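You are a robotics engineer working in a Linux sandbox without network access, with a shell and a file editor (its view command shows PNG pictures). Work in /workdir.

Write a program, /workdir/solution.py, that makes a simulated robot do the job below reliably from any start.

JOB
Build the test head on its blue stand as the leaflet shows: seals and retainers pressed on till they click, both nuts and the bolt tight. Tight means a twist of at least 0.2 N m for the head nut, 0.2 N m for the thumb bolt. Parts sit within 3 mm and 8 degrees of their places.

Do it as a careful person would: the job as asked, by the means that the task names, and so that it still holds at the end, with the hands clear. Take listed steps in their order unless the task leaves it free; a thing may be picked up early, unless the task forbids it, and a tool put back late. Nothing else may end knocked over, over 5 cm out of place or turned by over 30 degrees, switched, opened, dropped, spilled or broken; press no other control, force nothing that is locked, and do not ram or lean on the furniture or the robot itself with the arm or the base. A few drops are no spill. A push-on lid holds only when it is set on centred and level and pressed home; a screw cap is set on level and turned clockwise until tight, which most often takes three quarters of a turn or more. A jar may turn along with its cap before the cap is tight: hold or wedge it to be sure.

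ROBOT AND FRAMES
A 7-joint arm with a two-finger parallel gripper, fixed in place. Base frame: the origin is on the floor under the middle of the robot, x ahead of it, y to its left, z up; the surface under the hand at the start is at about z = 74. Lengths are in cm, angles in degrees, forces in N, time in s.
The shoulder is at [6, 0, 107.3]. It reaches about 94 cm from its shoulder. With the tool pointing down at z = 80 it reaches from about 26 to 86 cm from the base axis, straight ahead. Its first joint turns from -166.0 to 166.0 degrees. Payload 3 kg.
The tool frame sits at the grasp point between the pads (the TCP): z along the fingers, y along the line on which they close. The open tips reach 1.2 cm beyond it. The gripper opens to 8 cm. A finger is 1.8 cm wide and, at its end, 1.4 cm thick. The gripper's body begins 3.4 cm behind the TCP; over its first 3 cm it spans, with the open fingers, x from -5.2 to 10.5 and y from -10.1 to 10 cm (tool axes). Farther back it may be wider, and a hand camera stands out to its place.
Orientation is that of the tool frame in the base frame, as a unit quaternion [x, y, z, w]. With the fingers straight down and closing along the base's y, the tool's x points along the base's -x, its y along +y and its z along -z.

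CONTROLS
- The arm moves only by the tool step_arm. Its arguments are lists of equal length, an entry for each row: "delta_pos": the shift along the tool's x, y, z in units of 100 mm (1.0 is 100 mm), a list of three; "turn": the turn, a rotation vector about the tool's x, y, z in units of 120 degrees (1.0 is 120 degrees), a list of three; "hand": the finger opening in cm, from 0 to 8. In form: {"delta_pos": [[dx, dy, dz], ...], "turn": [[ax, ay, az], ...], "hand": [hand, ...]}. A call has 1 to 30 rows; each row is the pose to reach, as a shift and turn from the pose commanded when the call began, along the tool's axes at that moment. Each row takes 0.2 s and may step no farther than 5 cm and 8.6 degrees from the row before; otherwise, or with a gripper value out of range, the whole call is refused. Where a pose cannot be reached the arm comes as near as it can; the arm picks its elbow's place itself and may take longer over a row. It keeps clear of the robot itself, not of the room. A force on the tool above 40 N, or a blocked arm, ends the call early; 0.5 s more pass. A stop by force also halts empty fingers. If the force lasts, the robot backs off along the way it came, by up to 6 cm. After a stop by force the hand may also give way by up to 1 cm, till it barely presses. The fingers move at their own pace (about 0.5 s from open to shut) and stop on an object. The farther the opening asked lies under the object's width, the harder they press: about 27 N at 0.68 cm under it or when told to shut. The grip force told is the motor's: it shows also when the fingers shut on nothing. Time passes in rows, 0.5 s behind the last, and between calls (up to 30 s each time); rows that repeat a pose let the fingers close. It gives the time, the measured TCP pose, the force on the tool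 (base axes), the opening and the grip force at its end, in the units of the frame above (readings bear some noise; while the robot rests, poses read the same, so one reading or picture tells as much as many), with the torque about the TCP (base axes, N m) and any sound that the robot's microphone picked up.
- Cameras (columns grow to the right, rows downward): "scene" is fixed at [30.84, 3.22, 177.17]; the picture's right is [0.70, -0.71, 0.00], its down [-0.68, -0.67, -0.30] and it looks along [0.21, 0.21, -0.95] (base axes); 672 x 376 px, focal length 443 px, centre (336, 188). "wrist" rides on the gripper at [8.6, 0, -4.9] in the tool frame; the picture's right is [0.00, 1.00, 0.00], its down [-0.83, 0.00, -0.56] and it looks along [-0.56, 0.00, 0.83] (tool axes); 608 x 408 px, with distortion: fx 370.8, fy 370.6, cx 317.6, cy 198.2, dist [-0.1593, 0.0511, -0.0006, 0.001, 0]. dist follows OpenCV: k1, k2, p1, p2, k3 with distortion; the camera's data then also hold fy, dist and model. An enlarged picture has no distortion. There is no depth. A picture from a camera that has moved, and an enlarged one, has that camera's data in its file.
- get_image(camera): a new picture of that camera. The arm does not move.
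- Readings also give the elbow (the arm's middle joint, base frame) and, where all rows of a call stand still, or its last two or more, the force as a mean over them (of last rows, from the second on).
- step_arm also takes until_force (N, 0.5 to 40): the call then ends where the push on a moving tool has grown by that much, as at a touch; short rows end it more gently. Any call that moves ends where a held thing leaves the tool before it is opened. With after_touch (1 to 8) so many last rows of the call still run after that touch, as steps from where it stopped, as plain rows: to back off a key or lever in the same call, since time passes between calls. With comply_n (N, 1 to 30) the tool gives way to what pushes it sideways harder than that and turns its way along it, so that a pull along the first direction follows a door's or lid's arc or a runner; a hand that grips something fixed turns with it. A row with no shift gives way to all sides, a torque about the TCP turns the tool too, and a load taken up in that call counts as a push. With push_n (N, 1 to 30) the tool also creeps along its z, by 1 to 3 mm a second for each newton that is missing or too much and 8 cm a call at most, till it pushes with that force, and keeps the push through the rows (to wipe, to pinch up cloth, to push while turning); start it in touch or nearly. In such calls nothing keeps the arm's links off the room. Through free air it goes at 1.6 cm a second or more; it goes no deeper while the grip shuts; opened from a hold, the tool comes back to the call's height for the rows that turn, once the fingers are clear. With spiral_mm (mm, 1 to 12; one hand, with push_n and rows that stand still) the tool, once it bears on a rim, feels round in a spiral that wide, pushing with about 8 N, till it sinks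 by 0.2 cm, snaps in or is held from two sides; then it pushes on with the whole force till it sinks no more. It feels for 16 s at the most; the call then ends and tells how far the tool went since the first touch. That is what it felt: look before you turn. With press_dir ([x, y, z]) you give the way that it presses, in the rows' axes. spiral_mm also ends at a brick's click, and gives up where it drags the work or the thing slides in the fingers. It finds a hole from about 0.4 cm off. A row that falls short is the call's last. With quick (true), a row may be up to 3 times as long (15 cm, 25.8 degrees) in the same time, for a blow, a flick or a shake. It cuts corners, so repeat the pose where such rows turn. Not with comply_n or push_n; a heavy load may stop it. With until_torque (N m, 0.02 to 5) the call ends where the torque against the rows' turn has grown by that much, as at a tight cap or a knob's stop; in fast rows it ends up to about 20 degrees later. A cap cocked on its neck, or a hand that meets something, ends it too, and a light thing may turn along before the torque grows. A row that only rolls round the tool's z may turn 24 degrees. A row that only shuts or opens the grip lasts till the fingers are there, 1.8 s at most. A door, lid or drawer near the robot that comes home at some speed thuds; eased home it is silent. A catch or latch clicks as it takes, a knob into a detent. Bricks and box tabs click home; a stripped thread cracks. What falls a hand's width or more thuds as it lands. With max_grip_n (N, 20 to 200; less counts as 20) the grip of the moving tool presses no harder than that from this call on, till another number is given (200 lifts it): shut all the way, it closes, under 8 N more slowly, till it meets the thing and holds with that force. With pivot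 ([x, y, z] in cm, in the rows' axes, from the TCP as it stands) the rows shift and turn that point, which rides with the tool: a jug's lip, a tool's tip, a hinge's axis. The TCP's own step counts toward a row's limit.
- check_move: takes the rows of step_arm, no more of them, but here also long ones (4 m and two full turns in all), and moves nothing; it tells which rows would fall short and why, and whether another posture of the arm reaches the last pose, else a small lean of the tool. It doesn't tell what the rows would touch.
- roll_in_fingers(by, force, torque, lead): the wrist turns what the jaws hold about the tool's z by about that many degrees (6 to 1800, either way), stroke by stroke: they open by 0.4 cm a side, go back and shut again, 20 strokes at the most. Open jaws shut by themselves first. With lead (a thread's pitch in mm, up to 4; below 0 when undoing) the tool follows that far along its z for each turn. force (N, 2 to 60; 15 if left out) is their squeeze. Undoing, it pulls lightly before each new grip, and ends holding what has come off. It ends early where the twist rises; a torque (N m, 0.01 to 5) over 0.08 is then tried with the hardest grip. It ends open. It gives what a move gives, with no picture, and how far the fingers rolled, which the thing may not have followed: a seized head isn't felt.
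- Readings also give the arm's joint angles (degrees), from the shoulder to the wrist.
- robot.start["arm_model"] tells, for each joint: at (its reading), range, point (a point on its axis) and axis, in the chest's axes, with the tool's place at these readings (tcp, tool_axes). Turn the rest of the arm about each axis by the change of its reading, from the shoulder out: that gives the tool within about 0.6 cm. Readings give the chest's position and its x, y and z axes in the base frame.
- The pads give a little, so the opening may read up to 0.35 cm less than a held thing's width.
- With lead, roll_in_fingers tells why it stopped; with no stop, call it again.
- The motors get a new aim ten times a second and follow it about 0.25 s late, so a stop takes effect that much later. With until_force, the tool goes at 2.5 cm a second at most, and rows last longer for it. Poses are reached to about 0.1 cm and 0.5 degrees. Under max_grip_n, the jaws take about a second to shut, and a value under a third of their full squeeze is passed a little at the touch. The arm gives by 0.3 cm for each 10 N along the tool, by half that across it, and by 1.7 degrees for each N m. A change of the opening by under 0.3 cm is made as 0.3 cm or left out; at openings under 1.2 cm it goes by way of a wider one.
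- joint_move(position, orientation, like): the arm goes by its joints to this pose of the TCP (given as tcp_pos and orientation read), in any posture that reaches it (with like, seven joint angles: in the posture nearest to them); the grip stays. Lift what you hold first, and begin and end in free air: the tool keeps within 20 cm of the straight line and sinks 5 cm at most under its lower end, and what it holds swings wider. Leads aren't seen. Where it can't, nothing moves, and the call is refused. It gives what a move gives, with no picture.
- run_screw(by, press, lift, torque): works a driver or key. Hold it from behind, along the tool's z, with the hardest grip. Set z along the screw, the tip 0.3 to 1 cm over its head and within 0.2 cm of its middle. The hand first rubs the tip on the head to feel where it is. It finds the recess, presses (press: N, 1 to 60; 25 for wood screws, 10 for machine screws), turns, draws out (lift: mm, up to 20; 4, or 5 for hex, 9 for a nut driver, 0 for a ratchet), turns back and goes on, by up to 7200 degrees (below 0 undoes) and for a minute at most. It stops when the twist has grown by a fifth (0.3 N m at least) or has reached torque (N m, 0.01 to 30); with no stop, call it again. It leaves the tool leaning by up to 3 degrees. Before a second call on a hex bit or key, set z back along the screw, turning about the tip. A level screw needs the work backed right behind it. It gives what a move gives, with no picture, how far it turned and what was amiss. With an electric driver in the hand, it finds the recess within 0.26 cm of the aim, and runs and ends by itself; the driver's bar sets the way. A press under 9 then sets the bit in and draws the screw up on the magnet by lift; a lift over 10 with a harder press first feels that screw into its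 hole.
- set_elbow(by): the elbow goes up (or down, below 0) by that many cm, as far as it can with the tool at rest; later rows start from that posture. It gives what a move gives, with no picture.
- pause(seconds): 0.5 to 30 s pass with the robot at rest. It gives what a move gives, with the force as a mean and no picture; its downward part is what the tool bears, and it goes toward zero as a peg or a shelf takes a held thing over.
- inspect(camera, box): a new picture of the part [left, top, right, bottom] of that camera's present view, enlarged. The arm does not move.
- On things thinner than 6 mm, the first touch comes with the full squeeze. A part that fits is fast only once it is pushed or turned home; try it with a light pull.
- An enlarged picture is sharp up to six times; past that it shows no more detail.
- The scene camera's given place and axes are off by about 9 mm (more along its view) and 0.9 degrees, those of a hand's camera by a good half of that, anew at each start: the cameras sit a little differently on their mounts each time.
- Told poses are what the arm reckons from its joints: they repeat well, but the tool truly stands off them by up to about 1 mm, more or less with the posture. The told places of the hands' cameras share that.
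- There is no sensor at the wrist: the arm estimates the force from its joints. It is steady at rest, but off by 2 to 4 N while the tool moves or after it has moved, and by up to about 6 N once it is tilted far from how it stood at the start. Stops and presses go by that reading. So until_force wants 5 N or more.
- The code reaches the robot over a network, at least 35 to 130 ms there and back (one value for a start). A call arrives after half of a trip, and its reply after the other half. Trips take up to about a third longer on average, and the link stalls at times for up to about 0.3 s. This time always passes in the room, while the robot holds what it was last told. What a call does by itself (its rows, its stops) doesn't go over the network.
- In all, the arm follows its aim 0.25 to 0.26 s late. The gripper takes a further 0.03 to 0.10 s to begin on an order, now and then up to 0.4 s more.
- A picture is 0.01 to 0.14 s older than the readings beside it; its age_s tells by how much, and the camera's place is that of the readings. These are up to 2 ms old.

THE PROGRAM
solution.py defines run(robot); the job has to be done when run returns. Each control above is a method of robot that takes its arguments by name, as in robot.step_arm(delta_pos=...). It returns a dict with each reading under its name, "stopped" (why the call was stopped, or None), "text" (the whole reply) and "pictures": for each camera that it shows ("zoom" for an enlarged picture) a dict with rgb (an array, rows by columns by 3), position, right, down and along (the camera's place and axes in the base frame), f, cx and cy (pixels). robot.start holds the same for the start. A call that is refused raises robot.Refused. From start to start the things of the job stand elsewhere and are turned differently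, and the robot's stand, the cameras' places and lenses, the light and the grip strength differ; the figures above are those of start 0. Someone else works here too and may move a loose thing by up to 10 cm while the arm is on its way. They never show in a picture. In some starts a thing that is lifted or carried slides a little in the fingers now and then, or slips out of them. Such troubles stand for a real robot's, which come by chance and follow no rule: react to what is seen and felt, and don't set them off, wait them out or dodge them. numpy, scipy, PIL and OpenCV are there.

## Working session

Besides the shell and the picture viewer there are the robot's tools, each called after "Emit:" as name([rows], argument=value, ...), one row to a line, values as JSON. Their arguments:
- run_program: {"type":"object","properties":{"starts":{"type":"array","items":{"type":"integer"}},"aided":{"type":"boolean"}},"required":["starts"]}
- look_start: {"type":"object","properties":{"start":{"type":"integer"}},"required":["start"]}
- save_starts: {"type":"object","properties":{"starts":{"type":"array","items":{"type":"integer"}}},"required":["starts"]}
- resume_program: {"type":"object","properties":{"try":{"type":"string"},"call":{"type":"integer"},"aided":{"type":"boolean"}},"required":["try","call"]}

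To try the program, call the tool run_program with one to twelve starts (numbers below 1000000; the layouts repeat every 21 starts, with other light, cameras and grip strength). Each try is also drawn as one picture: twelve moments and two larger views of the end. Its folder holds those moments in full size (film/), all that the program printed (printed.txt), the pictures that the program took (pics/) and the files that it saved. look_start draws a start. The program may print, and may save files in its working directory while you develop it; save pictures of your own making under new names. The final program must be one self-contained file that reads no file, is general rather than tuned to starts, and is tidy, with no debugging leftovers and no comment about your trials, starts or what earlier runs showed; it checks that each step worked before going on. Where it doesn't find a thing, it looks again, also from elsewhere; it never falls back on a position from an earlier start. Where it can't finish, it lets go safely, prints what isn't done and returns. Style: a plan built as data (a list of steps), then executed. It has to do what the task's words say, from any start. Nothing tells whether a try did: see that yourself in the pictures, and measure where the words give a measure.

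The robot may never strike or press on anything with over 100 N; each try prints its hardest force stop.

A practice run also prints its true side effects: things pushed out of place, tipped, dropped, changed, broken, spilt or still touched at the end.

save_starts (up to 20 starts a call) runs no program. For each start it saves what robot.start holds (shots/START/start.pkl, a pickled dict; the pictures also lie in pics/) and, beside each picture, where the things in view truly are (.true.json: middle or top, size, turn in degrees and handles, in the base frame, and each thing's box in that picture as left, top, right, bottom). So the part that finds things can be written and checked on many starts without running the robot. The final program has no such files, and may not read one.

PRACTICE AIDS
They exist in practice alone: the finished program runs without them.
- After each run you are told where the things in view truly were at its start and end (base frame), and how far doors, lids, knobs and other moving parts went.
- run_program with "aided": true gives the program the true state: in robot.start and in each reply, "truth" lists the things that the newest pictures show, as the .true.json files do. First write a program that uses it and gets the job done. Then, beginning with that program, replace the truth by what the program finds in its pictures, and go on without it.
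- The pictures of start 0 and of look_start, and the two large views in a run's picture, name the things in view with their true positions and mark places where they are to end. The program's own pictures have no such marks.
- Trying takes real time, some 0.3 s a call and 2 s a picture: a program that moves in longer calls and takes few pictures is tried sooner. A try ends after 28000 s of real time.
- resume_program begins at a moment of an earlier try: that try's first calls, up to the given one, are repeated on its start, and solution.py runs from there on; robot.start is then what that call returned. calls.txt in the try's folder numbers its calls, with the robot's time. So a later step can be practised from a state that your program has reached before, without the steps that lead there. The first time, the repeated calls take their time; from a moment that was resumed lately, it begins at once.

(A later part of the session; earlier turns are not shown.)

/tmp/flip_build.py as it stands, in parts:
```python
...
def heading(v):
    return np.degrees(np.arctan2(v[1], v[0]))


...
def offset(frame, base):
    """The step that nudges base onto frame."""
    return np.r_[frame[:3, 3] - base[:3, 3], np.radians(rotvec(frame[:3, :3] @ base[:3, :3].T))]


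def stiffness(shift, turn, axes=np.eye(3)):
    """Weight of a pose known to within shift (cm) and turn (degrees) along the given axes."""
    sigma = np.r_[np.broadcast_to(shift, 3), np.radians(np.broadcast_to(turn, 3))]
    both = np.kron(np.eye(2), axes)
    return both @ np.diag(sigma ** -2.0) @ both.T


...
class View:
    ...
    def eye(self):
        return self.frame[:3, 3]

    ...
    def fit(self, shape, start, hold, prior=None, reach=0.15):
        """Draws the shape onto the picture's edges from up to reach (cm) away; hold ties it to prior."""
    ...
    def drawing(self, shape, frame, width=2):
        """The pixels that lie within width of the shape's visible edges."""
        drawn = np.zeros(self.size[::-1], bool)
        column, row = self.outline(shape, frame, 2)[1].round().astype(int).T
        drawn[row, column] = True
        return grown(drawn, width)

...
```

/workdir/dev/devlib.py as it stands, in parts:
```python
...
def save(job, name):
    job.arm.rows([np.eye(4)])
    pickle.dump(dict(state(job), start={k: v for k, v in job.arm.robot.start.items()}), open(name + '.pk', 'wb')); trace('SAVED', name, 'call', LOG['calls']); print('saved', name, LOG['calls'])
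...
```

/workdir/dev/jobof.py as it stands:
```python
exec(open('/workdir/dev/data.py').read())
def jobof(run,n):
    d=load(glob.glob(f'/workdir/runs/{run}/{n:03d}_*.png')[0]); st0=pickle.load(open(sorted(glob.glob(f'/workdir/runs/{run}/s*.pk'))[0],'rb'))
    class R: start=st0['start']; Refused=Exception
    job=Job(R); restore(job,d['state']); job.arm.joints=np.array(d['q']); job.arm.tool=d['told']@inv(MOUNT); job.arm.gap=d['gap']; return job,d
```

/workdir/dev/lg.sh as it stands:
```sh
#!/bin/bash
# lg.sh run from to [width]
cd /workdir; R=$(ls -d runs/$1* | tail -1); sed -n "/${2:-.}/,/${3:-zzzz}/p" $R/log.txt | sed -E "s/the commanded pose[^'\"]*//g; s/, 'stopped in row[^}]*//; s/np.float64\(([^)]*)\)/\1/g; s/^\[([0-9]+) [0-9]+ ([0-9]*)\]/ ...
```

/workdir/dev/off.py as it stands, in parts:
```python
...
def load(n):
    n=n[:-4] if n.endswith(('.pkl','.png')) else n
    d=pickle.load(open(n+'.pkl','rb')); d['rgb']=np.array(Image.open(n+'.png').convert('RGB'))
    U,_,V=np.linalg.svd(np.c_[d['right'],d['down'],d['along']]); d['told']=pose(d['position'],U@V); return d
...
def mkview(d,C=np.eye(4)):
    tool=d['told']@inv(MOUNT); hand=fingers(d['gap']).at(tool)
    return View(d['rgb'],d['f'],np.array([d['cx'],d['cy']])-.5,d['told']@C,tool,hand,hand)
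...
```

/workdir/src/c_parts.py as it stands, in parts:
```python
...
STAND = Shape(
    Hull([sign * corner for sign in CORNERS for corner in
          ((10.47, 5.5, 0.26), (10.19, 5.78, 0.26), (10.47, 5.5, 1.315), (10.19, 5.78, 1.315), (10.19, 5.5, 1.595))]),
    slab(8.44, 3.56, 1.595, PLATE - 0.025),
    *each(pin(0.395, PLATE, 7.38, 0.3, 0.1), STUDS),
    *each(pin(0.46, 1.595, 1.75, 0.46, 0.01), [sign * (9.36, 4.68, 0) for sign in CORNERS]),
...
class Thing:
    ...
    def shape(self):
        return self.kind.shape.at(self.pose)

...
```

Emit:
run_program(starts=[63,67,72,73,65,68,70,74,79,82,85,87], aided=true)

```text
start 63: the program ran to its end; ended at 1429 s after 653 calls; force stops 0; side effects: none; picture: runs/045_start63/film.png
truly, at the start (base frame, cm): bright intake valve middle [48.2, 47.0, 78.5], turned -76.0 degrees; black exhaust valve middle [38.1, 31.9, 78.5], turned 86.0 degrees; cylinder head middle [29.7, 47.8, 76.4], turned -42.0 degrees; spring seat middle [59.3, 6.5, 75.8], turned -49.0 degrees; valve spring middle [67.7, 1.2, 76.4], turned 168.0 degrees; lash cap middle [81.8, 24.6, 74.5], turned 159.0 degrees; spring seat middle [63.9, 10.4, 75.8], turned -49.0 degrees; valve spring middle [83.4, 1.3, 76.4], turned 88.0 degrees; lash cap middle [64.8, 15.3, 75.3], turned 152.0 degrees; rocker carrier middle [54.4, 40.0, 77.7], turned -9.0 degrees; stem seal middle [57.1, -0.4, 74.5], turned 52.0 degrees; spring retainer middle [80.6, -4.2, 75.0], turned 41.0 degrees; head nut middle [42.3, 40.3, 74.7], turned 104.0 degrees; stem seal middle [57.6, -4.4, 74.5], turned -71.0 degrees; spring retainer middle [84.6, 28.5, 74.5], turned 60.0 degrees; head nut middle [45.9, 59.9, 74.7], turned 150.0 degrees
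truly, at the end (base frame, cm): cylinder head middle [51.6, 30.4, 80.0], turned -45.0 degrees; spring seat middle [49.4, 31.2, 81.5], turned -34.0 degrees; valve spring middle [49.5, 31.2, 83.2], turned -177.0 degrees; lash cap middle [52.5, 28.3, 86.2], turned 174.0 degrees; spring seat middle [52.5, 28.2, 81.5], turned -46.0 degrees; valve spring middle [52.5, 28.2, 83.2], turned 143.0 degrees; lash cap middle [49.5, 31.3, 86.2], turned 179.0 degrees; rocker carrier middle [52.4, 31.2, 84.9], turned -45.0 degrees; spring retainer middle [49.5, 31.2, 85.0], turned 177.0 degrees; head nut middle [46.9, 35.1, 80.3], turned 98.0 degrees; spring retainer middle [52.5, 28.3, 85.0], turned 59.0 degrees; head nut middle [56.3, 25.7, 80.3], turned 45.0 degrees; thumb bolt middle [52.8, 31.6, 85.4], turned -28.0 degrees; leaflet middle [71.7, 59.2, 87.3], turned -50.0 degrees; kitting board middle [71.2, 4.9, 76.9], turned -49.0 degrees
put exhaust spring retainer: the fingers did not close on the spring retainer as meant
done

start 67: the program ran to its end; ended at 2502 s after 1330 calls; force stops 0; side effects: none; picture: runs/045_start67/film.png
truly, at the start (base frame, cm): bright intake valve middle [10.0, 53.3, 78.5], turned 107.0 degrees; black exhaust valve middle [54.0, 42.7, 78.5], turned 148.0 degrees; cylinder head middle [29.5, 35.4, 76.4], turned 125.0 degrees; spring seat middle [54.7, 12.3, 75.8], turned -46.0 degrees; valve spring middle [89.9, 18.4, 75.6], turned 43.0 degrees; lash cap middle [57.2, 46.2, 74.5], turned 126.0 degrees; spring seat middle [59.0, 16.5, 75.8], turned -46.0 degrees; valve spring middle [47.0, 18.8, 75.6], turned 19.0 degrees; lash cap middle [82.4, 7.7, 74.6], turned 44.0 degrees; rocker carrier middle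 [77.9, 24.5, 77.7], turned 74.0 degrees; stem seal middle [55.9, 22.5, 74.5], turned 132.0 degrees; spring retainer middle [66.5, -9.5, 74.5], turned 57.0 degrees; head nut middle [18.3, 57.8, 74.7], turned 6.0 degrees; stem seal middle [56.2, 2.1, 74.5], turned 114.0 degrees; spring retainer middle [78.6, 2.0, 74.5], turned -114.0 degrees; head nut middle [35.7, 53.4, 74.7], turned 77.0 degrees
truly, at the end (base frame, cm): black exhaust valve middle [48.9, 31.9, 81.8], turned 144.0 degrees; cylinder head middle [48.0, 34.0, 80.0], turned -45.0 degrees; spring seat middle [48.9, 31.9, 81.5], turned 9.0 degrees; valve spring middle [46.0, 34.8, 83.2], turned 124.0 degrees; lash cap middle [45.9, 34.9, 86.2], turned 120.0 degrees; spring seat middle [46.0, 34.9, 81.5], turned -40.0 degrees; valve spring middle [48.9, 31.8, 83.2], turned -129.0 degrees; lash cap middle [49.3, 42.0, 74.6], turned -109.0 degrees; rocker carrier middle [77.9, 24.5, 77.7], turned 74.0 degrees; spring retainer middle [45.9, 34.8, 85.0], turned 110.0 degrees; head nut middle [52.8, 29.3, 80.3], turned -116.0 degrees; spring retainer middle [48.9, 31.9, 85.0], turned -79.0 degrees; head nut middle [43.4, 38.6, 80.3], turned -33.0 degrees; thumb bolt middle [24.9, 50.8, 74.9], turned 176.0 degrees
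put cylinder head: it slipped in the fingers
while recovering: it slipped in the fingers
tighten exhaust nut: the head nut is not seen between the fingers
put intake valve spring: it slipped in the fingers
put exhaust lash cap: it slipped in the fingers
put exhaust lash cap: no lash cap could be taken
put exhaust lash cap: no lash cap could be taken
put exhaust lash cap: no lash cap could be taken
DEV TIME CAP

start 72: the program ran to its end; ended at 995 s after 649 calls; force stops 1, the hardest at 40 N; side effects: none; picture: runs/045_start72/film.png
truly, at the start (base frame, cm): bright intake valve middle [17.5, 41.1, 78.5], turned 57.0 degrees; black exhaust valve middle [12.7, 58.9, 78.5], turned -165.0 degrees; cylinder head middle [31.6, 58.0, 76.4], turned -53.0 degrees; spring seat middle [35.0, 26.9, 75.8], turned -45.0 degrees; valve spring middle [43.0, 9.3, 75.6], turned -149.0 degrees; lash cap middle [43.2, 54.2, 74.5], turned 164.0 degrees; spring seat middle [39.2, 31.1, 75.8], turned -45.0 degrees; valve spring middle [54.8, 1.4, 75.6], turned -2.0 degrees; lash cap middle [59.6, 11.5, 74.5], turned 98.0 degrees; rocker carrier middle [67.9, 18.1, 77.7], turned -139.0 degrees; stem seal middle [57.1, 23.8, 75.3], turned -57.0 degrees; spring retainer middle [15.5, 34.7, 74.5], turned 94.0 degrees; head nut middle [22.8, 74.4, 74.7], turned -160.0 degrees; stem seal middle [23.0, 29.1, 74.5], turned -139.0 degrees; spring retainer middle [67.1, 30.8, 74.5], turned -4.0 degrees; head nut middle [6.8, 60.6, 74.7], turned -34.0 degrees
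truly, at the end (base frame, cm): bright intake valve middle [35.9, 59.0, 78.5], turned 43.0 degrees; black exhaust valve middle [12.7, 58.9, 78.5], turned -165.0 degrees; cylinder head middle [11.5, 71.6, 76.4], turned -38.0 degrees; spring seat middle [35.0, 26.9, 75.8], turned -45.0 degrees; valve spring middle [43.0, 9.3, 75.6], turned -149.0 degrees; lash cap middle [43.2, 54.2, 74.5], turned 164.0 degrees; spring seat middle [39.2, 31.1, 75.8], turned -45.0 degrees; valve spring middle [54.8, 1.4, 75.6], turned -2.0 degrees; lash cap middle [59.6, 11.5, 74.5], turned 98.0 degrees; rocker carrier middle [67.9, 18.1, 77.7], turned -139.0 degrees; stem seal middle [57.1, 23.8, 75.3], turned -57.0 degrees; spring retainer middle [15.5, 34.7, 74.5], turned 94.0 degrees; head nut middle [22.8, 74.4, 74.7], turned -160.0 degrees; stem seal middle [23.0, 29.1, 74.5], turned -139.0 degrees; spring retainer middle [67.1, 30.8, 74.5], turned -4.0 degrees; head nut middle [6.8, 60.6, 74.7], turned -34.0 degrees
put intake valve: the intake valve does not go down
put intake valve: the intake valve does not go down
put intake valve: the intake valve does not sit in its place
put intake valve: no intake valve could be taken
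put intake valve: the intake valve does not go down
put intake valve: no intake valve could be taken
put intake valve: the intake valve does not go down
not done: put intake valve, put exhaust valve, put cylinder head, put intake nut, tighten intake nut, put exhaust nut, tighten exhaust nut, align cylinder head, put intake spring seat, put exhaust spring seat, put intake stem seal, press intake stem seal, put exhaust stem seal, press exhaust stem seal, put intake valve spring, put exhaust valve spring, put intake spring retainer, press intake spring retainer, put exhaust spring retainer, press exhaust spring retainer, put intake lash cap, put exhaust lash cap, recheck intake spring retainer, recheck exhaust spring retainer, put rocker carrier, put thumb bolt, tighten thumb bolt, withdraw

start 73: the program ran to its end; ended at 814 s after 511 calls; force stops 4, the hardest at 40 N; side effects: none; picture: runs/045_start73/film.png
truly, at the start (base frame, cm): bright intake valve middle [40.5, 58.7, 78.5], turned -162.0 degrees; black exhaust valve middle [20.0, 61.3, 78.5], turned -179.0 degrees; cylinder head middle [25.4, 42.3, 76.4], turned -69.0 degrees; spring seat middle [48.8, 19.1, 75.8], turned -45.0 degrees; valve spring middle [44.6, 12.4, 75.6], turned -116.0 degrees; lash cap middle [45.0, 48.4, 74.5], turned 67.0 degrees; spring seat middle [53.0, 23.3, 75.8], turned -45.0 degrees; valve spring middle [81.3, 35.0, 75.6], turned -8.0 degrees; lash cap middle [43.6, 52.2, 74.5], turned -143.0 degrees; rocker carrier middle [72.8, 37.8, 77.7], turned -57.0 degrees; stem seal middle [62.0, 7.1, 75.3], turned -7.0 degrees; spring retainer middle [70.6, 2.2, 74.5], turned 95.0 degrees; head nut middle [26.6, 60.2, 74.7], turned -82.0 degrees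; stem seal middle [77.7, 16.2, 74.7], turned -132.0 degrees; spring retainer middle [57.0, 16.1, 75.3], turned -157.0 degrees; head nut middle [46.5, 61.7, 74.7], turned 140.0 degrees
truly, at the end (base frame, cm): bright intake valve middle [34.2, 58.5, 78.5], turned 168.0 degrees; black exhaust valve middle [20.0, 61.3, 78.5], turned -179.0 degrees; cylinder head middle [25.4, 42.3, 76.4], turned -69.0 degrees; spring seat middle [48.8, 19.1, 75.8], turned -45.0 degrees; valve spring middle [44.6, 12.4, 75.6], turned -116.0 degrees; lash cap middle [45.0, 48.4, 74.5], turned 67.0 degrees; spring seat middle [53.0, 23.3, 75.8], turned -45.0 degrees; valve spring middle [81.3, 35.0, 75.6], turned -8.0 degrees; lash cap middle [43.6, 52.2, 74.5], turned -143.0 degrees; rocker carrier middle [72.8, 37.8, 77.7], turned -57.0 degrees; stem seal middle [62.0, 7.1, 75.3], turned -7.0 degrees; spring retainer middle [70.6, 2.2, 74.5], turned 95.0 degrees; head nut middle [26.6, 60.2, 74.7], turned -82.0 degrees; stem seal middle [77.7, 16.2, 74.7], turned -132.0 degrees; spring retainer middle [57.0, 16.1, 75.3], turned -157.0 degrees; head nut middle [46.5, 61.7, 74.7], turned 140.0 degrees
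secure: the thumb bolt is not where it was seen
secure: the fingers did not close on the thumb bolt as meant
put intake valve: the intake valve does not go down
put intake valve: the intake valve does not go down
put intake valve: the intake valve does not go down
put intake valve: the intake valve does not go down
put intake valve: the intake valve does not go down
put intake valve: the intake valve does not go down
put intake valve: the intake valve does not go down
not done: put intake valve, put exhaust valve, put cylinder head, put intake nut, tighten intake nut, put exhaust nut, tighten exhaust nut, align cylinder head, put intake spring seat, put exhaust spring seat, put intake stem seal, press intake stem seal, put exhaust stem seal, press exhaust stem seal, put intake valve spring, put exhaust valve spring, put intake spring retainer, press intake spring retainer, put exhaust spring retainer, press exhaust spring retainer, put intake lash cap, put exhaust lash cap, recheck intake spring retainer, recheck exhaust spring retainer, put rocker carrier, put thumb bolt, tighten thumb bolt, withdraw

start 65: the program ran to its end; ended at 1399 s after 647 calls; force stops 0; side effects: none; picture: runs/045_start65/film.png
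truly, at the start (base frame, cm): bright intake valve middle [30.9, 31.6, 78.5], turned -138.0 degrees; black exhaust valve middle [46.5, 61.1, 78.5], turned 112.0 degrees; cylinder head middle [33.3, 45.2, 76.4], turned -17.0 degrees; spring seat middle [62.9, 5.0, 75.8], turned -45.0 degrees; valve spring middle [55.0, 7.1, 75.2], turned 51.0 degrees; lash cap middle [80.5, -19.1, 74.5], turned -86.0 degrees; spring seat middle [67.2, 9.2, 75.8], turned -45.0 degrees; valve spring middle [50.4, 15.9, 75.6], turned 33.0 degrees; lash cap middle [69.9, -11.9, 74.5], turned -81.0 degrees; rocker carrier middle [81.0, -3.8, 78.5], turned 8.0 degrees; stem seal middle [48.3, 22.7, 74.5], turned 13.0 degrees; spring retainer middle [85.7, -15.5, 74.5], turned 73.0 degrees; head nut middle [22.8, 34.5, 74.7], turned -49.0 degrees; stem seal middle [74.2, 7.4, 75.3], turned 136.0 degrees; spring retainer middle [67.9, 22.5, 74.5], turned -29.0 degrees; head nut middle [56.7, 48.2, 74.7], turned 53.0 degrees
truly, at the end (base frame, cm): cylinder head middle [55.2, 26.9, 80.0], turned -45.0 degrees; spring seat middle [53.0, 27.8, 81.5], turned -41.0 degrees; valve spring middle [56.0, 24.8, 83.2], turned 59.0 degrees; lash cap middle [56.0, 24.8, 86.2], turned -40.0 degrees; spring seat middle [56.1, 24.9, 81.5], turned -41.0 degrees; valve spring middle [53.1, 27.8, 83.2], turned 30.0 degrees; lash cap middle [53.1, 27.8, 86.2], turned -34.0 degrees; rocker carrier middle [56.0, 27.7, 84.9], turned -45.0 degrees; spring retainer middle [56.0, 24.8, 85.0], turned 39.0 degrees; head nut middle [59.8, 22.2, 80.3], turned 178.0 degrees; spring retainer middle [53.1, 27.8, 85.0], turned 36.0 degrees; head nut middle [50.5, 31.5, 80.3], turned -41.0 degrees; thumb bolt middle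 [56.4, 28.1, 85.4], turned 141.0 degrees; leaflet middle [83.2, 47.8, 87.3], turned -41.0 degrees; kitting board middle [75.0, 4.3, 76.9], turned -45.0 degrees
put exhaust nut: it slipped in the fingers
done

start 68: the program ran to its end; ended at 2047 s after 1125 calls; force stops 0; side effects: th carrier on the floor; picture: runs/045_start68/film.png
truly, at the start (base frame, cm): bright intake valve middle [45.7, 75.3, 78.5], turned -23.0 degrees; black exhaust valve middle [36.2, 33.5, 78.5], turned -125.0 degrees; cylinder head middle [28.0, 56.0, 76.4], turned 100.0 degrees; spring seat middle [59.4, 8.5, 75.8], turned -45.0 degrees; valve spring middle [82.1, 19.0, 75.6], turned 99.0 degrees; lash cap middle [94.2, 2.7, 74.5], turned 156.0 degrees; spring seat middle [63.6, 12.7, 75.8], turned -45.0 degrees; valve spring middle [74.8, 26.3, 75.6], turned -29.0 degrees; lash cap middle [77.9, 7.4, 75.3], turned 19.0 degrees; rocker carrier middle [83.2, -10.1, 77.7], turned 163.0 degrees; stem seal middle [53.4, 3.6, 74.5], turned -58.0 degrees; spring retainer middle [48.1, 11.7, 74.5], turned -155.0 degrees; head nut middle [48.0, 43.2, 74.7], turned -81.0 degrees; stem seal middle [71.9, 6.2, 75.3], turned 74.0 degrees; spring retainer middle [46.4, 20.4, 74.5], turned -2.0 degrees; head nut middle [42.5, 46.1, 74.7], turned 158.0 degrees
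truly, at the end (base frame, cm): cylinder head middle [51.7, 30.4, 80.0], turned -45.0 degrees; spring seat middle [49.5, 31.3, 81.5], turned -40.0 degrees; valve spring middle [52.5, 28.4, 83.2], turned -142.0 degrees; lash cap middle [49.5, 31.3, 86.2], turned 15.0 degrees; spring seat middle [52.5, 28.3, 81.5], turned -56.0 degrees; valve spring middle [49.5, 31.3, 83.2], turned -31.0 degrees; lash cap middle [52.5, 28.4, 86.2], turned 45.0 degrees; spring retainer middle [52.5, 28.3, 85.0], turned -172.0 degrees; head nut middle [56.3, 25.7, 80.3], turned 169.0 degrees; spring retainer middle [49.5, 31.3, 85.0], turned 2.0 degrees; head nut middle [47.0, 35.1, 80.3], turned 58.0 degrees; thumb bolt middle [58.6, -4.0, 74.8], turned -41.0 degrees; kitting board middle [71.4, 7.8, 76.9], turned -45.0 degrees; leaflet middle [83.2, 46.1, 87.3], turned -53.0 degrees
put exhaust valve spring: it slipped in the fingers
put exhaust valve spring: it slipped in the fingers
put rocker carrier: it slipped in the fingers
put rocker carrier: no rocker carrier is to be seen
put rocker carrier: no rocker carrier is to be seen
put rocker carrier: no rocker carrier is to be seen
put rocker carrier: no rocker carrier is to be seen
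put rocker carrier: no rocker carrier is to be seen
put rocker carrier: no rocker carrier is to be seen
not done: put rocker carrier, put thumb bolt, tighten thumb bolt, withdraw

start 70: the program ran to its end; ended at 1544 s after 707 calls; force stops 0; side effects: none; picture: runs/045_start70/film.png
truly, at the start (base frame, cm): bright intake valve middle [22.8, 54.7, 78.5], turned -129.0 degrees; black exhaust valve middle [37.8, 56.4, 78.5], turned 154.0 degrees; cylinder head middle [33.0, 81.0, 76.4], turned 137.0 degrees; spring seat middle [56.0, 16.9, 75.8], turned -45.0 degrees; valve spring middle [64.5, 48.0, 75.6], turned -59.0 degrees; lash cap middle [45.0, 33.4, 74.5], turned 133.0 degrees; spring seat middle [60.2, 21.2, 75.8], turned -45.0 degrees; valve spring middle [56.9, 6.5, 75.6], turned -36.0 degrees; lash cap middle [55.4, 51.8, 74.5], turned 147.0 degrees; rocker carrier middle [76.0, 16.7, 78.5], turned 157.0 degrees; stem seal middle [36.6, 28.8, 74.5], turned -32.0 degrees; spring retainer middle [54.2, 28.8, 74.5], turned -105.0 degrees; head nut middle [38.5, 38.7, 74.7], turned -143.0 degrees; stem seal middle [59.3, 2.7, 74.5], turned -87.0 degrees; spring retainer middle [73.3, 36.6, 74.5], turned -178.0 degrees; head nut middle [48.9, 62.7, 74.7], turned -27.0 degrees
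truly, at the end (base frame, cm): cylinder head middle [48.2, 41.0, 80.0], turned -45.0 degrees; spring seat middle [46.0, 41.9, 81.5], turned -40.0 degrees; valve spring middle [46.1, 41.9, 83.2], turned -86.0 degrees; lash cap middle [49.0, 38.9, 86.2], turned 95.0 degrees; spring seat middle [49.0, 38.9, 81.5], turned -51.0 degrees; valve spring middle [49.0, 38.9, 83.2], turned -33.0 degrees; lash cap middle [46.0, 41.9, 86.2], turned 171.0 degrees; rocker carrier middle [49.0, 41.8, 84.9], turned -45.0 degrees; spring retainer middle [46.0, 41.9, 85.0], turned -28.0 degrees; head nut middle [43.4, 45.7, 80.3], turned -67.0 degrees; spring retainer middle [49.0, 38.9, 85.0], turned 156.0 degrees; head nut middle [52.8, 36.3, 80.3], turned -132.0 degrees; thumb bolt middle [49.4, 42.2, 85.4], turned -165.0 degrees; leaflet middle [66.8, 66.6, 87.3], turned -43.0 degrees; kitting board middle [68.0, 16.3, 76.9], turned -45.0 degrees
put intake valve spring: it slipped in the fingers
put intake lash cap: it slipped in the fingers
put rocker carrier: it slipped in the fingers
done

start 74: the program ran to its end; ended at 1260 s after 558 calls; force stops 0; side effects: none; picture: runs/045_start74/film.png
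truly, at the start (base frame, cm): bright intake valve middle [36.9, 34.2, 78.5], turned -131.0 degrees; black exhaust valve middle [41.4, 51.8, 78.5], turned -157.0 degrees; cylinder head middle [27.2, 44.5, 76.4], turned 162.0 degrees; spring seat middle [55.6, 18.8, 75.8], turned -45.0 degrees; valve spring middle [74.1, 34.6, 75.6], turned 177.0 degrees; lash cap middle [52.7, 25.5, 74.5], turned -101.0 degrees; spring seat middle [59.9, 23.0, 75.8], turned -45.0 degrees; valve spring middle [68.2, 8.1, 76.4], turned -62.0 degrees; lash cap middle [46.3, 23.1, 74.5], turned -103.0 degrees; rocker carrier middle [64.6, 40.2, 77.7], turned -160.0 degrees; stem seal middle [63.6, 16.7, 75.3], turned 64.0 degrees; spring retainer middle [47.9, 30.1, 74.5], turned 97.0 degrees; head nut middle [44.2, 64.0, 74.7], turned 151.0 degrees; stem seal middle [42.4, 23.9, 74.5], turned 141.0 degrees; spring retainer middle [69.1, -5.8, 74.5], turned -47.0 degrees; head nut middle [21.4, 68.6, 74.7], turned 99.0 degrees
truly, at the end (base frame, cm): cylinder head middle [48.1, 41.0, 80.0], turned -45.0 degrees; spring seat middle [45.9, 41.8, 81.5], turned 9.0 degrees; valve spring middle [49.0, 38.9, 83.2], turned 156.0 degrees; lash cap middle [49.0, 38.9, 86.2], turned -95.0 degrees; spring seat middle [48.9, 38.8, 81.5], turned -51.0 degrees; valve spring middle [45.9, 41.8, 83.2], turned -54.0 degrees; lash cap middle [46.0, 41.8, 86.2], turned -88.0 degrees; rocker carrier middle [48.9, 41.8, 84.9], turned -45.0 degrees; spring retainer middle [46.0, 41.9, 85.0], turned 93.0 degrees; head nut middle [52.8, 36.3, 80.3], turned 40.0 degrees; spring retainer middle [49.0, 38.9, 85.0], turned 38.0 degrees; head nut middle [43.4, 45.7, 80.3], turned 126.0 degrees; thumb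 bolt middle [49.3, 42.2, 85.4], turned 177.0 degrees; leaflet middle [70.8, 64.2, 87.3], turned -38.0 degrees; kitting board middle [67.6, 18.0, 76.9], turned -45.0 degrees
done

start 79: the program ran to its end; ended at 1401 s after 648 calls; force stops 0; side effects: none; picture: runs/045_start79/film.png
truly, at the start (base frame, cm): bright intake valve middle [39.7, 50.5, 78.5], turned 57.0 degrees; black exhaust valve middle [55.2, 47.9, 78.5], turned -106.0 degrees; cylinder head middle [25.2, 71.8, 76.4], turned 1.0 degrees; spring seat middle [55.9, 19.1, 75.8], turned -45.0 degrees; valve spring middle [56.6, 31.9, 75.6], turned 142.0 degrees; lash cap middle [34.2, 28.2, 74.5], turned 18.0 degrees; spring seat middle [60.1, 23.3, 75.8], turned -45.0 degrees; valve spring middle [87.8, 12.7, 75.6], turned -63.0 degrees; lash cap middle [64.4, 52.3, 74.5], turned -161.0 degrees; rocker carrier middle [75.7, 32.0, 75.7], turned 136.0 degrees; stem seal middle [79.7, 0.4, 74.5], turned -151.0 degrees; spring retainer middle [69.2, 24.3, 75.3], turned -176.0 degrees; head nut middle [49.9, 65.9, 74.7], turned -22.0 degrees; stem seal middle [77.5, 38.3, 74.5], turned 115.0 degrees; spring retainer middle [59.6, 9.6, 74.9], turned 24.0 degrees; head nut middle [51.5, 56.8, 74.7], turned -142.0 degrees
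truly, at the end (base frame, cm): cylinder head middle [48.0, 41.0, 80.0], turned -45.0 degrees; spring seat middle [48.8, 38.9, 81.5], turned -52.0 degrees; valve spring middle [46.0, 41.8, 83.2], turned 166.0 degrees; lash cap middle [46.0, 41.9, 86.2], turned 23.0 degrees; spring seat middle [45.9, 41.8, 81.5], turned 9.0 degrees; valve spring middle [48.9, 38.9, 83.2], turned -132.0 degrees; lash cap middle [49.0, 38.9, 86.2], turned -159.0 degrees; rocker carrier middle [48.8, 41.8, 84.9], turned -45.0 degrees; spring retainer middle [45.9, 41.9, 85.0], turned -151.0 degrees; head nut middle [52.7, 36.4, 80.3], turned -128.0 degrees; spring retainer middle [48.9, 38.9, 85.0], turned 107.0 degrees; head nut middle [43.4, 45.7, 80.3], turned -76.0 degrees; thumb bolt middle [49.2, 42.2, 85.4], turned -177.0 degrees; leaflet middle [66.4, 69.9, 87.3], turned -44.0 degrees; kitting board middle [67.9, 18.4, 76.9], turned -45.0 degrees
done

start 82: the program ran to its end; ended at 1512 s after 711 calls; force stops 0; side effects: none; picture: runs/045_start82/film.png
truly, at the start (base frame, cm): bright intake valve middle [64.8, 46.7, 78.5], turned 79.0 degrees; black exhaust valve middle [39.4, 70.7, 78.5], turned -37.0 degrees; cylinder head middle [40.5, 55.9, 76.4], turned -44.0 degrees; spring seat middle [59.4, 15.6, 75.8], turned -45.0 degrees; valve spring middle [62.1, 4.2, 75.2], turned -46.0 degrees; lash cap middle [65.4, 31.6, 74.5], turned -42.0 degrees; spring seat middle [63.6, 19.8, 75.8], turned -45.0 degrees; valve spring middle [48.4, 29.4, 75.6], turned 38.0 degrees; lash cap middle [44.6, 18.0, 74.5], turned -84.0 degrees; rocker carrier middle [87.0, -0.4, 77.7], turned -153.0 degrees; stem seal middle [65.9, 14.3, 75.3], turned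 -179.0 degrees; spring retainer middle [85.5, 32.3, 74.5], turned 3.0 degrees; head nut middle [57.2, 43.4, 74.7], turned 132.0 degrees; stem seal middle [89.8, 23.8, 74.5], turned -42.0 degrees; spring retainer middle [65.2, -3.7, 74.5], turned 141.0 degrees; head nut middle [36.9, 39.5, 74.7], turned 6.0 degrees
truly, at the end (base frame, cm): cylinder head middle [51.6, 37.5, 80.0], turned -45.0 degrees; spring seat middle [49.5, 38.4, 81.5], turned -31.0 degrees; valve spring middle [52.5, 35.4, 83.2], turned -4.0 degrees; lash cap middle [49.6, 38.4, 86.2], turned -36.0 degrees; spring seat middle [52.5, 35.4, 81.5], turned -41.0 degrees; valve spring middle [49.5, 38.4, 83.2], turned 63.0 degrees; lash cap middle [52.5, 35.4, 86.2], turned -80.0 degrees; rocker carrier middle [52.5, 38.3, 84.9], turned -46.0 degrees; spring retainer middle [49.5, 38.4, 85.0], turned 156.0 degrees; head nut middle [47.0, 42.1, 80.3], turned 44.0 degrees; spring retainer middle [52.5, 35.4, 85.0], turned 147.0 degrees; head nut middle [56.3, 32.8, 80.3], turned -87.0 degrees; thumb bolt middle [52.8, 38.7, 85.4], turned 159.0 degrees; leaflet middle [71.6, 64.8, 87.3], turned -54.0 degrees; kitting board middle [71.4, 14.8, 76.9], turned -45.0 degrees
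put exhaust valve spring: it slipped in the fingers
done

start 85: the program ran to its end; ended at 1444 s after 658 calls; force stops 1, the hardest at 40 N; side effects: none; picture: runs/045_start85/film.png
truly, at the start (base frame, cm): bright intake valve middle [44.7, 63.7, 78.5], turned 25.0 degrees; black exhaust valve middle [63.0, 55.1, 78.5], turned -121.0 degrees; cylinder head middle [30.9, 50.6, 76.4], turned -58.0 degrees; spring seat middle [59.4, 22.6, 75.8], turned -45.0 degrees; valve spring middle [62.9, 38.1, 75.6], turned -50.0 degrees; lash cap middle [58.3, 51.7, 74.5], turned -12.0 degrees; spring seat middle [63.6, 26.9, 75.8], turned -45.0 degrees; valve spring middle [83.8, 10.3, 75.6], turned 45.0 degrees; lash cap middle [42.1, 44.3, 74.5], turned -59.0 degrees; rocker carrier middle [66.3, 48.2, 77.7], turned -92.0 degrees; stem seal middle [61.6, 7.8, 74.5], turned -27.0 degrees; spring retainer middle [87.8, 21.4, 75.3], turned -52.0 degrees; head nut middle [41.3, 32.2, 74.7], turned 44.0 degrees; stem seal middle [71.2, 23.1, 75.3], turned 7.0 degrees; spring retainer middle [67.3, 10.9, 75.3], turned 130.0 degrees; head nut middle [24.8, 77.4, 74.7], turned -121.0 degrees
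truly, at the end (base frame, cm): cylinder head middle [51.7, 44.5, 80.0], turned -45.0 degrees; spring seat middle [52.6, 42.4, 81.5], turned -1.0 degrees; valve spring middle [49.6, 45.4, 83.2], turned -92.0 degrees; lash cap middle [52.5, 42.4, 86.2], turned -166.0 degrees; spring seat middle [49.6, 45.4, 81.5], turned 9.0 degrees; valve spring middle [52.6, 42.4, 83.2], turned 100.0 degrees; lash cap middle [49.6, 45.4, 86.2], turned -68.0 degrees; rocker carrier middle [52.5, 45.3, 84.9], turned -45.0 degrees; spring retainer middle [49.6, 45.4, 85.0], turned -89.0 degrees; head nut middle [46.9, 49.2, 80.3], turned 107.0 degrees; spring retainer middle [52.5, 42.4, 85.0], turned 178.0 degrees; head nut middle [56.3, 39.9, 80.3], turned 86.0 degrees; thumb bolt middle [52.9, 45.7, 85.4], turned 178.0 degrees; leaflet middle [63.8, 74.8, 87.3], turned -42.0 degrees; kitting board middle [71.4, 21.9, 76.9], turned -45.0 degrees
put exhaust nut: it slipped in the fingers
put exhaust nut: it slipped in the fingers
put intake spring retainer: it slipped in the fingers
done

start 87: the program ran to its end; ended at 1400 s after 642 calls; force stops 0; side effects: none; picture: runs/045_start87/film.png
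truly, at the start (base frame, cm): bright intake valve middle [46.4, 30.5, 78.5], turned 100.0 degrees; black exhaust valve middle [71.6, 2.1, 78.5], turned -20.0 degrees; cylinder head middle [49.9, 21.1, 76.4], turned -155.0 degrees; spring seat middle [48.0, -21.0, 75.8], turned -90.0 degrees; valve spring middle [63.3, -45.4, 75.2], turned 3.0 degrees; lash cap middle [77.3, 11.8, 74.5], turned 139.0 degrees; spring seat middle [54.0, -21.0, 75.8], turned -90.0 degrees; valve spring middle [52.2, -49.2, 75.6], turned 57.0 degrees; lash cap middle [53.4, 12.2, 74.5], turned -84.0 degrees; rocker carrier middle [79.5, -30.6, 77.7], turned 50.0 degrees; stem seal middle [49.8, -31.3, 75.3], turned 178.0 degrees; spring retainer middle [40.0, -14.2, 74.5], turned 42.0 degrees; head nut middle [64.0, 33.2, 74.7], turned 13.0 degrees; stem seal middle [68.4, -4.3, 74.5], turned 176.0 degrees; spring retainer middle [40.5, -34.7, 74.5], turned 39.0 degrees; head nut middle [43.1, 36.9, 74.7], turned 128.0 degrees
truly, at the end (base frame, cm): cylinder head middle [58.0, -0.1, 80.0], turned -90.0 degrees; spring seat middle [57.1, 2.0, 81.5], turned -39.0 degrees; valve spring middle [57.2, -2.2, 83.2], turned 7.0 degrees; lash cap middle [57.1, -2.2, 86.2], turned 130.0 degrees; spring seat middle [57.2, -2.2, 81.5], turned -99.0 degrees; valve spring middle [57.2, 2.0, 83.2], turned 123.0 degrees; lash cap middle [57.2, 2.1, 86.2], turned -152.0 degrees; rocker carrier middle [59.2, 0.0, 84.9], turned -90.0 degrees; spring retainer middle [57.1, -2.1, 85.0], turned 101.0 degrees; head nut middle [58.0, -6.6, 80.3], turned -112.0 degrees; spring retainer middle [57.1, 2.1, 85.0], turned 84.0 degrees; head nut middle [58.0, 6.6, 80.3], turned 152.0 degrees; thumb bolt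 middle [59.7, -0.1, 85.4], turned 57.0 degrees; leaflet middle [90.5, 2.4, 87.3], turned -87.0 degrees; kitting board middle [56.0, -30.1, 76.9], turned -90.0 degrees
put intake valve: it slipped in the fingers
put exhaust nut: it slipped in the fingers
done
```

```bash
cd /workdir; dev/lg.sh 045_start72 . "TROUBLE" 150 | grep -v 'tell' | head -32; echo; dev/lg.sh 045_start73 . "does not go down" 150 | grep -v 'tell' | head -48
```

```text
0 ===== prepare 0
19 008 board .47 [47.18 26.05 74.] -44.5812149020533
49 035 missed lash cap [42.88 55.3 74.53]
83 065 survey ['bolt .46', 'cap .50', 'cap .59', 'carrier .40', 'head .38', 'nut .40', 'nut .40', 'retainer .41', 'retainer .49', 'seal .45', 'seal .5
84 065 SAVED s01 call 84
84 065 ===== secure 0
87 066 board .29 .56 [-.26 -.13 .56]
88 067 measure thumb bolt .36 [-1.18 -9.54 -9.59] lean 74 
90 069 missed intake valve [43.41 56.61 75.46]
90 069 missed lash cap [43.35 53.99 74.53]
95 074 secure 73.82080991587164 [.8 .8 .8 .8 .8 .8 .8 .8 .8 .8 .8 .8]
96 074 SAVED s02 call 96
96 074 ===== put intake valve 0
99 076 measure intake valve .33 [.01 -.11 -.02] lean 0 | err [-.02 -.31 .01] t0
110 086 board .24 .72 [-.02 -.09 1.08]
111 087 measure intake valve .21 [-.14 -.62 -1.17] lean 96 | err [9.58 -1.62 -3.37] t0
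111 087 missed intake valve [27.2 40.06 76.24]
111 087 missed lash cap [42.67 55.15 74.52]
121 096 board .27 .66 [.29 .15 .98]
122 097 measure intake valve .34 [.81 1.04 -.1] lean 89 | err [10.95 .14 -1.63] t0
131 105 measure intake valve .34 [.34 .07 -.02] lean 0 | err [. -.28 .01] t0
137 110 board .26 .65 [.11 .04 .84]
138 111 measure intake valve .32 [1.12 .84 .68] lean 95 | err [11.04 .03 -1.51] t0
146 117 measure intake valve .34 [.35 .03 .01] lean 0 | err [.02 -.29 .02] t0
152 122 measure intake valve .30 [.1 .16 .02] lean 1 | err [.15 -.14 .03] t0
154 122 at grasp [.03 . -.] [.6 -.5 -.9] tilt 0 None
155 122 gripped intake valve .63 [.5 -.8 -.6]
158 123 held intake valve .37 .42 .45 slid 1.04 [-.07 -.1 -1.1] [-.47 2.54 .03] | err [.1 -.24 1.13] t1
158 123 drift .38 [.03 .03 .03]
160 123 >> step_arm {'stopped': 'row 4: FORCE'}
160 123 down [-.14 .11 1.32] [1.6 -1.4 1.8]
162 124 held intake valve .34 .49 .49 slid .16 [.18 -.02 -.32] [.21 2.49 -.01] | err [.02 -.4 1.37] t1

0 ===== prepare 0
20 008 board .40 [60.43 18.46 74.01] -46.24567424970877
23 009 board .00 [. . 74.] .0
26 010 board .33 [93.87 -21.7 74.] 168.76385919726013
28 011 board .64 [61.17 17.91 74.] -45.31372145919706
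68 046 missed lash cap [43.34 52.13 74.51]
68 046 missed lash cap [44.72 48.23 74.52]
85 061 missed lash cap [45.63 47.44 74.54]
85 061 missed lash cap [44.22 51.35 74.54]
98 074 survey ['bolt .46', 'cap .59', 'cap .61', 'carrier .46', 'head .39', 'nut .39', 'nut .43', 'seal .49', 'seal .55', 'seat .41', 'seat .60', 'spr
99 074 SAVED s01 call 99
99 074 ===== secure 0
102 075 board .13 .62 [-.29 .89 .19]
103 076 measure thumb bolt .35 [4.82 -7.46 7.59] lean 180 
107 080 TROUBLE the thumb bolt is not where it was seen
109 080 ===== secure 1
111 081 board .28 .51 [.3 -.19 .15]
112 082 measure thumb bolt .34 [.12 -.18 -.06] lean 82 
116 086 secure 81.72725264842988 [.8 .8 .8 .8 .8 .8 . .8 .8 .8 . .8]
118 087 measure thumb bolt .41 [.28 -.15 -.15] lean 77 
120 088 measure thumb bolt .32 [.03 .02 -.04] lean 76 
122 088 at grasp [-.03 .06 -.05] [-.5 -1.8 -.5] tilt 12 24
123 088 gripped thumb bolt .0 [.3 -5.1 12.]
123 088 missed thumb bolt [64.57 11.01 76.28]
124 088 TROUBLE the fingers did not close on the thumb bolt as meant
126 088 ===== secure 2
132 092 board .48 .52 [-.25 -.11 .32]
133 093 measure thumb bolt .35 [-.17 -.04 -.] lean 78 
135 095 secure 77.76567174449427 [.8 .8 .8 .8 .8 .8 .8 .8 .8 .8 .8 .8]
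136 095 SAVED s02 call 136
136 095 ===== put intake valve 0
140 097 measure intake valve .28 [.36 -.51 -.01] lean 0 | err [-.03 -.27 .03] t0
150 106 measure intake valve .27 [.03 .1 .01] lean 1 | err [.01 -.17 .04] t0
152 106 at grasp [-.04 .07 .02] [.2 -.1 .6] tilt 0 None
153 106 gripped intake valve .62 [.1 -.1 .5]
156 107 held intake valve .46 .45 .50 slid .99 [.03 -.05 -1.08] [.16 1.9 -.02] | err [-.15 -.39 1.15] t0
156 107 drift .43 [.06 .04 -.03]
158 107 >> step_arm {'stopped': 'row 4: FORCE'}
158 107 down [. .27 1.27] [.3 -1. .2]
160 108 held intake valve .61 .58 .60 slid .02 [.01 . -.] [-.14 1.12 .04] | err [-.15 -.37 .98] t0
160 108 drift .48 [.02 .13 -.05]
162 108 >> step_arm {'stopped': 'row 3: FORCE'}
162 108 down [-.01 .11 1.29] [.8 -.3 .6]
164 109 held intake valve .60 .64 .54 slid .14 [-.09 -. -.11] [-.03 2.85 .02] | err [-.08 -.36 1.04] t0
164 109 drift .47 [.04 .12 -.02]
165 109 >> step_arm {'stopped': 'row 5: the force on the tool passed its limit at 40 N (the readings are from after the stop)'}
166 109 >> step_arm {'stopped': 'row 4: FORCE'}
166 109 down [-.06 .04 1.38] [-.2 .7 .8]
```

```bash
cd /workdir; cat > /tmp/c.py <<'EOF'
exec(open('/workdir/dev/jobof.py').read())
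ims=[]
for run in sys.argv[1:]:
    fs=sorted(glob.glob(f'/workdir/runs/{run}/00[0-9]_*.png')+glob.glob(f'/workdir/runs/{run}/01[0-9]_*.png')); ds=[load(f) for f in fs]
    i=[k for k,d in enumerate(ds) if len(d['state']['things'])>=2][0]; st=ds[i+6]['state']; C=st['C']; S=st['things'][0][1]
    print(run,i,'C',offset(C,np.eye(4))[:3],np.degrees(offset(C,np.eye(4))[3:]),'stand',S[:3,3],heading(S[:3,0]),'first',ds[i]['state']['things'][0][1][:3,3],heading(ds[i]['state']['things'][0][1][:3,0]))
    for d in ds[i:i+6]:
        v=mkview(d,C); f=v.fit(STAND,S,stiffness(.005,.01),reach=.05); g=v.fit(STAND,S,stiffness(1,2),reach=.5); print('   %.2f %.2f'%(f.score,g.score),offset(g.pose,S)[:3],end='')
        im=v.rgb.copy(); im[v.drawing(STAND,S,1)&((np.indices(im.shape[:2]).sum(0)//3)%3==0)]=(255,0,0); ims.append(cv2.resize(im,(456,306),interpolation=cv2.INTER_AREA))
    print()
Image.fromarray(np.vstack([np.hstack(ims[i:i+3]) for i in range(0,6,3)])).save('/tmp/a.png')
EOF
OMP_NUM_THREADS=1 python3 /tmp/c.py 045_start72 045_start73 045_start74 045_start63
```

```text
045_start72 2 C [-0.27  0.74  0.44] [0.89 0.53 0.18] stand [26.82 48.55 73.99] -44.552471932186485 first [26.39 47.49 74.  ] -44.36145412593424
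   0.26 0.35 [ 0.01 -0.05  0.21]   0.26 0.48 [-0.17  0.09  0.61]   0.23 0.38 [-0.1  -0.03 -0.03]   0.31 0.39 [ 0.14 -0.21  0.23]   0.31 0.42 [0.28 0.11 0.17]   0.33 0.40 [0.01 0.03 0.04]
045_start73 2 C [0.02 0.24 0.59] [ 0.27  0.26 -0.4 ] stand [41.53 40.76 74.  ] -45.149931774151405 first [40.92 40.11 74.  ] -45.68761348857696
   0.20 0.39 [-0.    0.03  0.22]   0.34 0.40 [-0.07  0.04  0.11]   0.34 0.41 [ 0.01 -0.   -0.12]   0.32 0.53 [-0.02 -0.26  0.82]   0.22 0.47 [0.19 0.18 0.25]   0.30 0.47 [-0.11  0.05  0.38]
045_start74 2 C [ 0.17  0.23 -0.05] [ 0.7   0.77 -0.01] stand [48.14 40.96 74.  ] -45.1256308371191 first [48.82 40.78 74.  ] -45.368010117770666
   0.73 0.79 [ 0.01  0.02 -0.03]   0.77 0.78 [-0.    0.    0.01]   0.81 0.82 [ 0.   -0.    0.01]   0.74 0.78 [ 0.02 -0.01 -0.03]   0.78 0.79 [-0.01  0.01 -0.  ]   0.79 0.80 [-0.01 -0.01  0.04]
045_start63 2 C [-0.47  0.12 -0.49] [-0.08 -0.12  0.  ] stand [51.5  30.31 74.  ] -45.11744925579364 first [51.09 30.77 74.  ] -45.09603653637958
   0.74 0.82 [ 0.02  0.01 -0.  ]   0.73 0.74 [-0.01 -0.   -0.02]   0.81 0.82 [ 0.    0.01 -0.01]   0.73 0.79 [-0.04  0.   -0.01]   0.77 0.78 [-0.    0.01  0.02]   0.78 0.82 [ 0.02 -0.03  0.  ]
```

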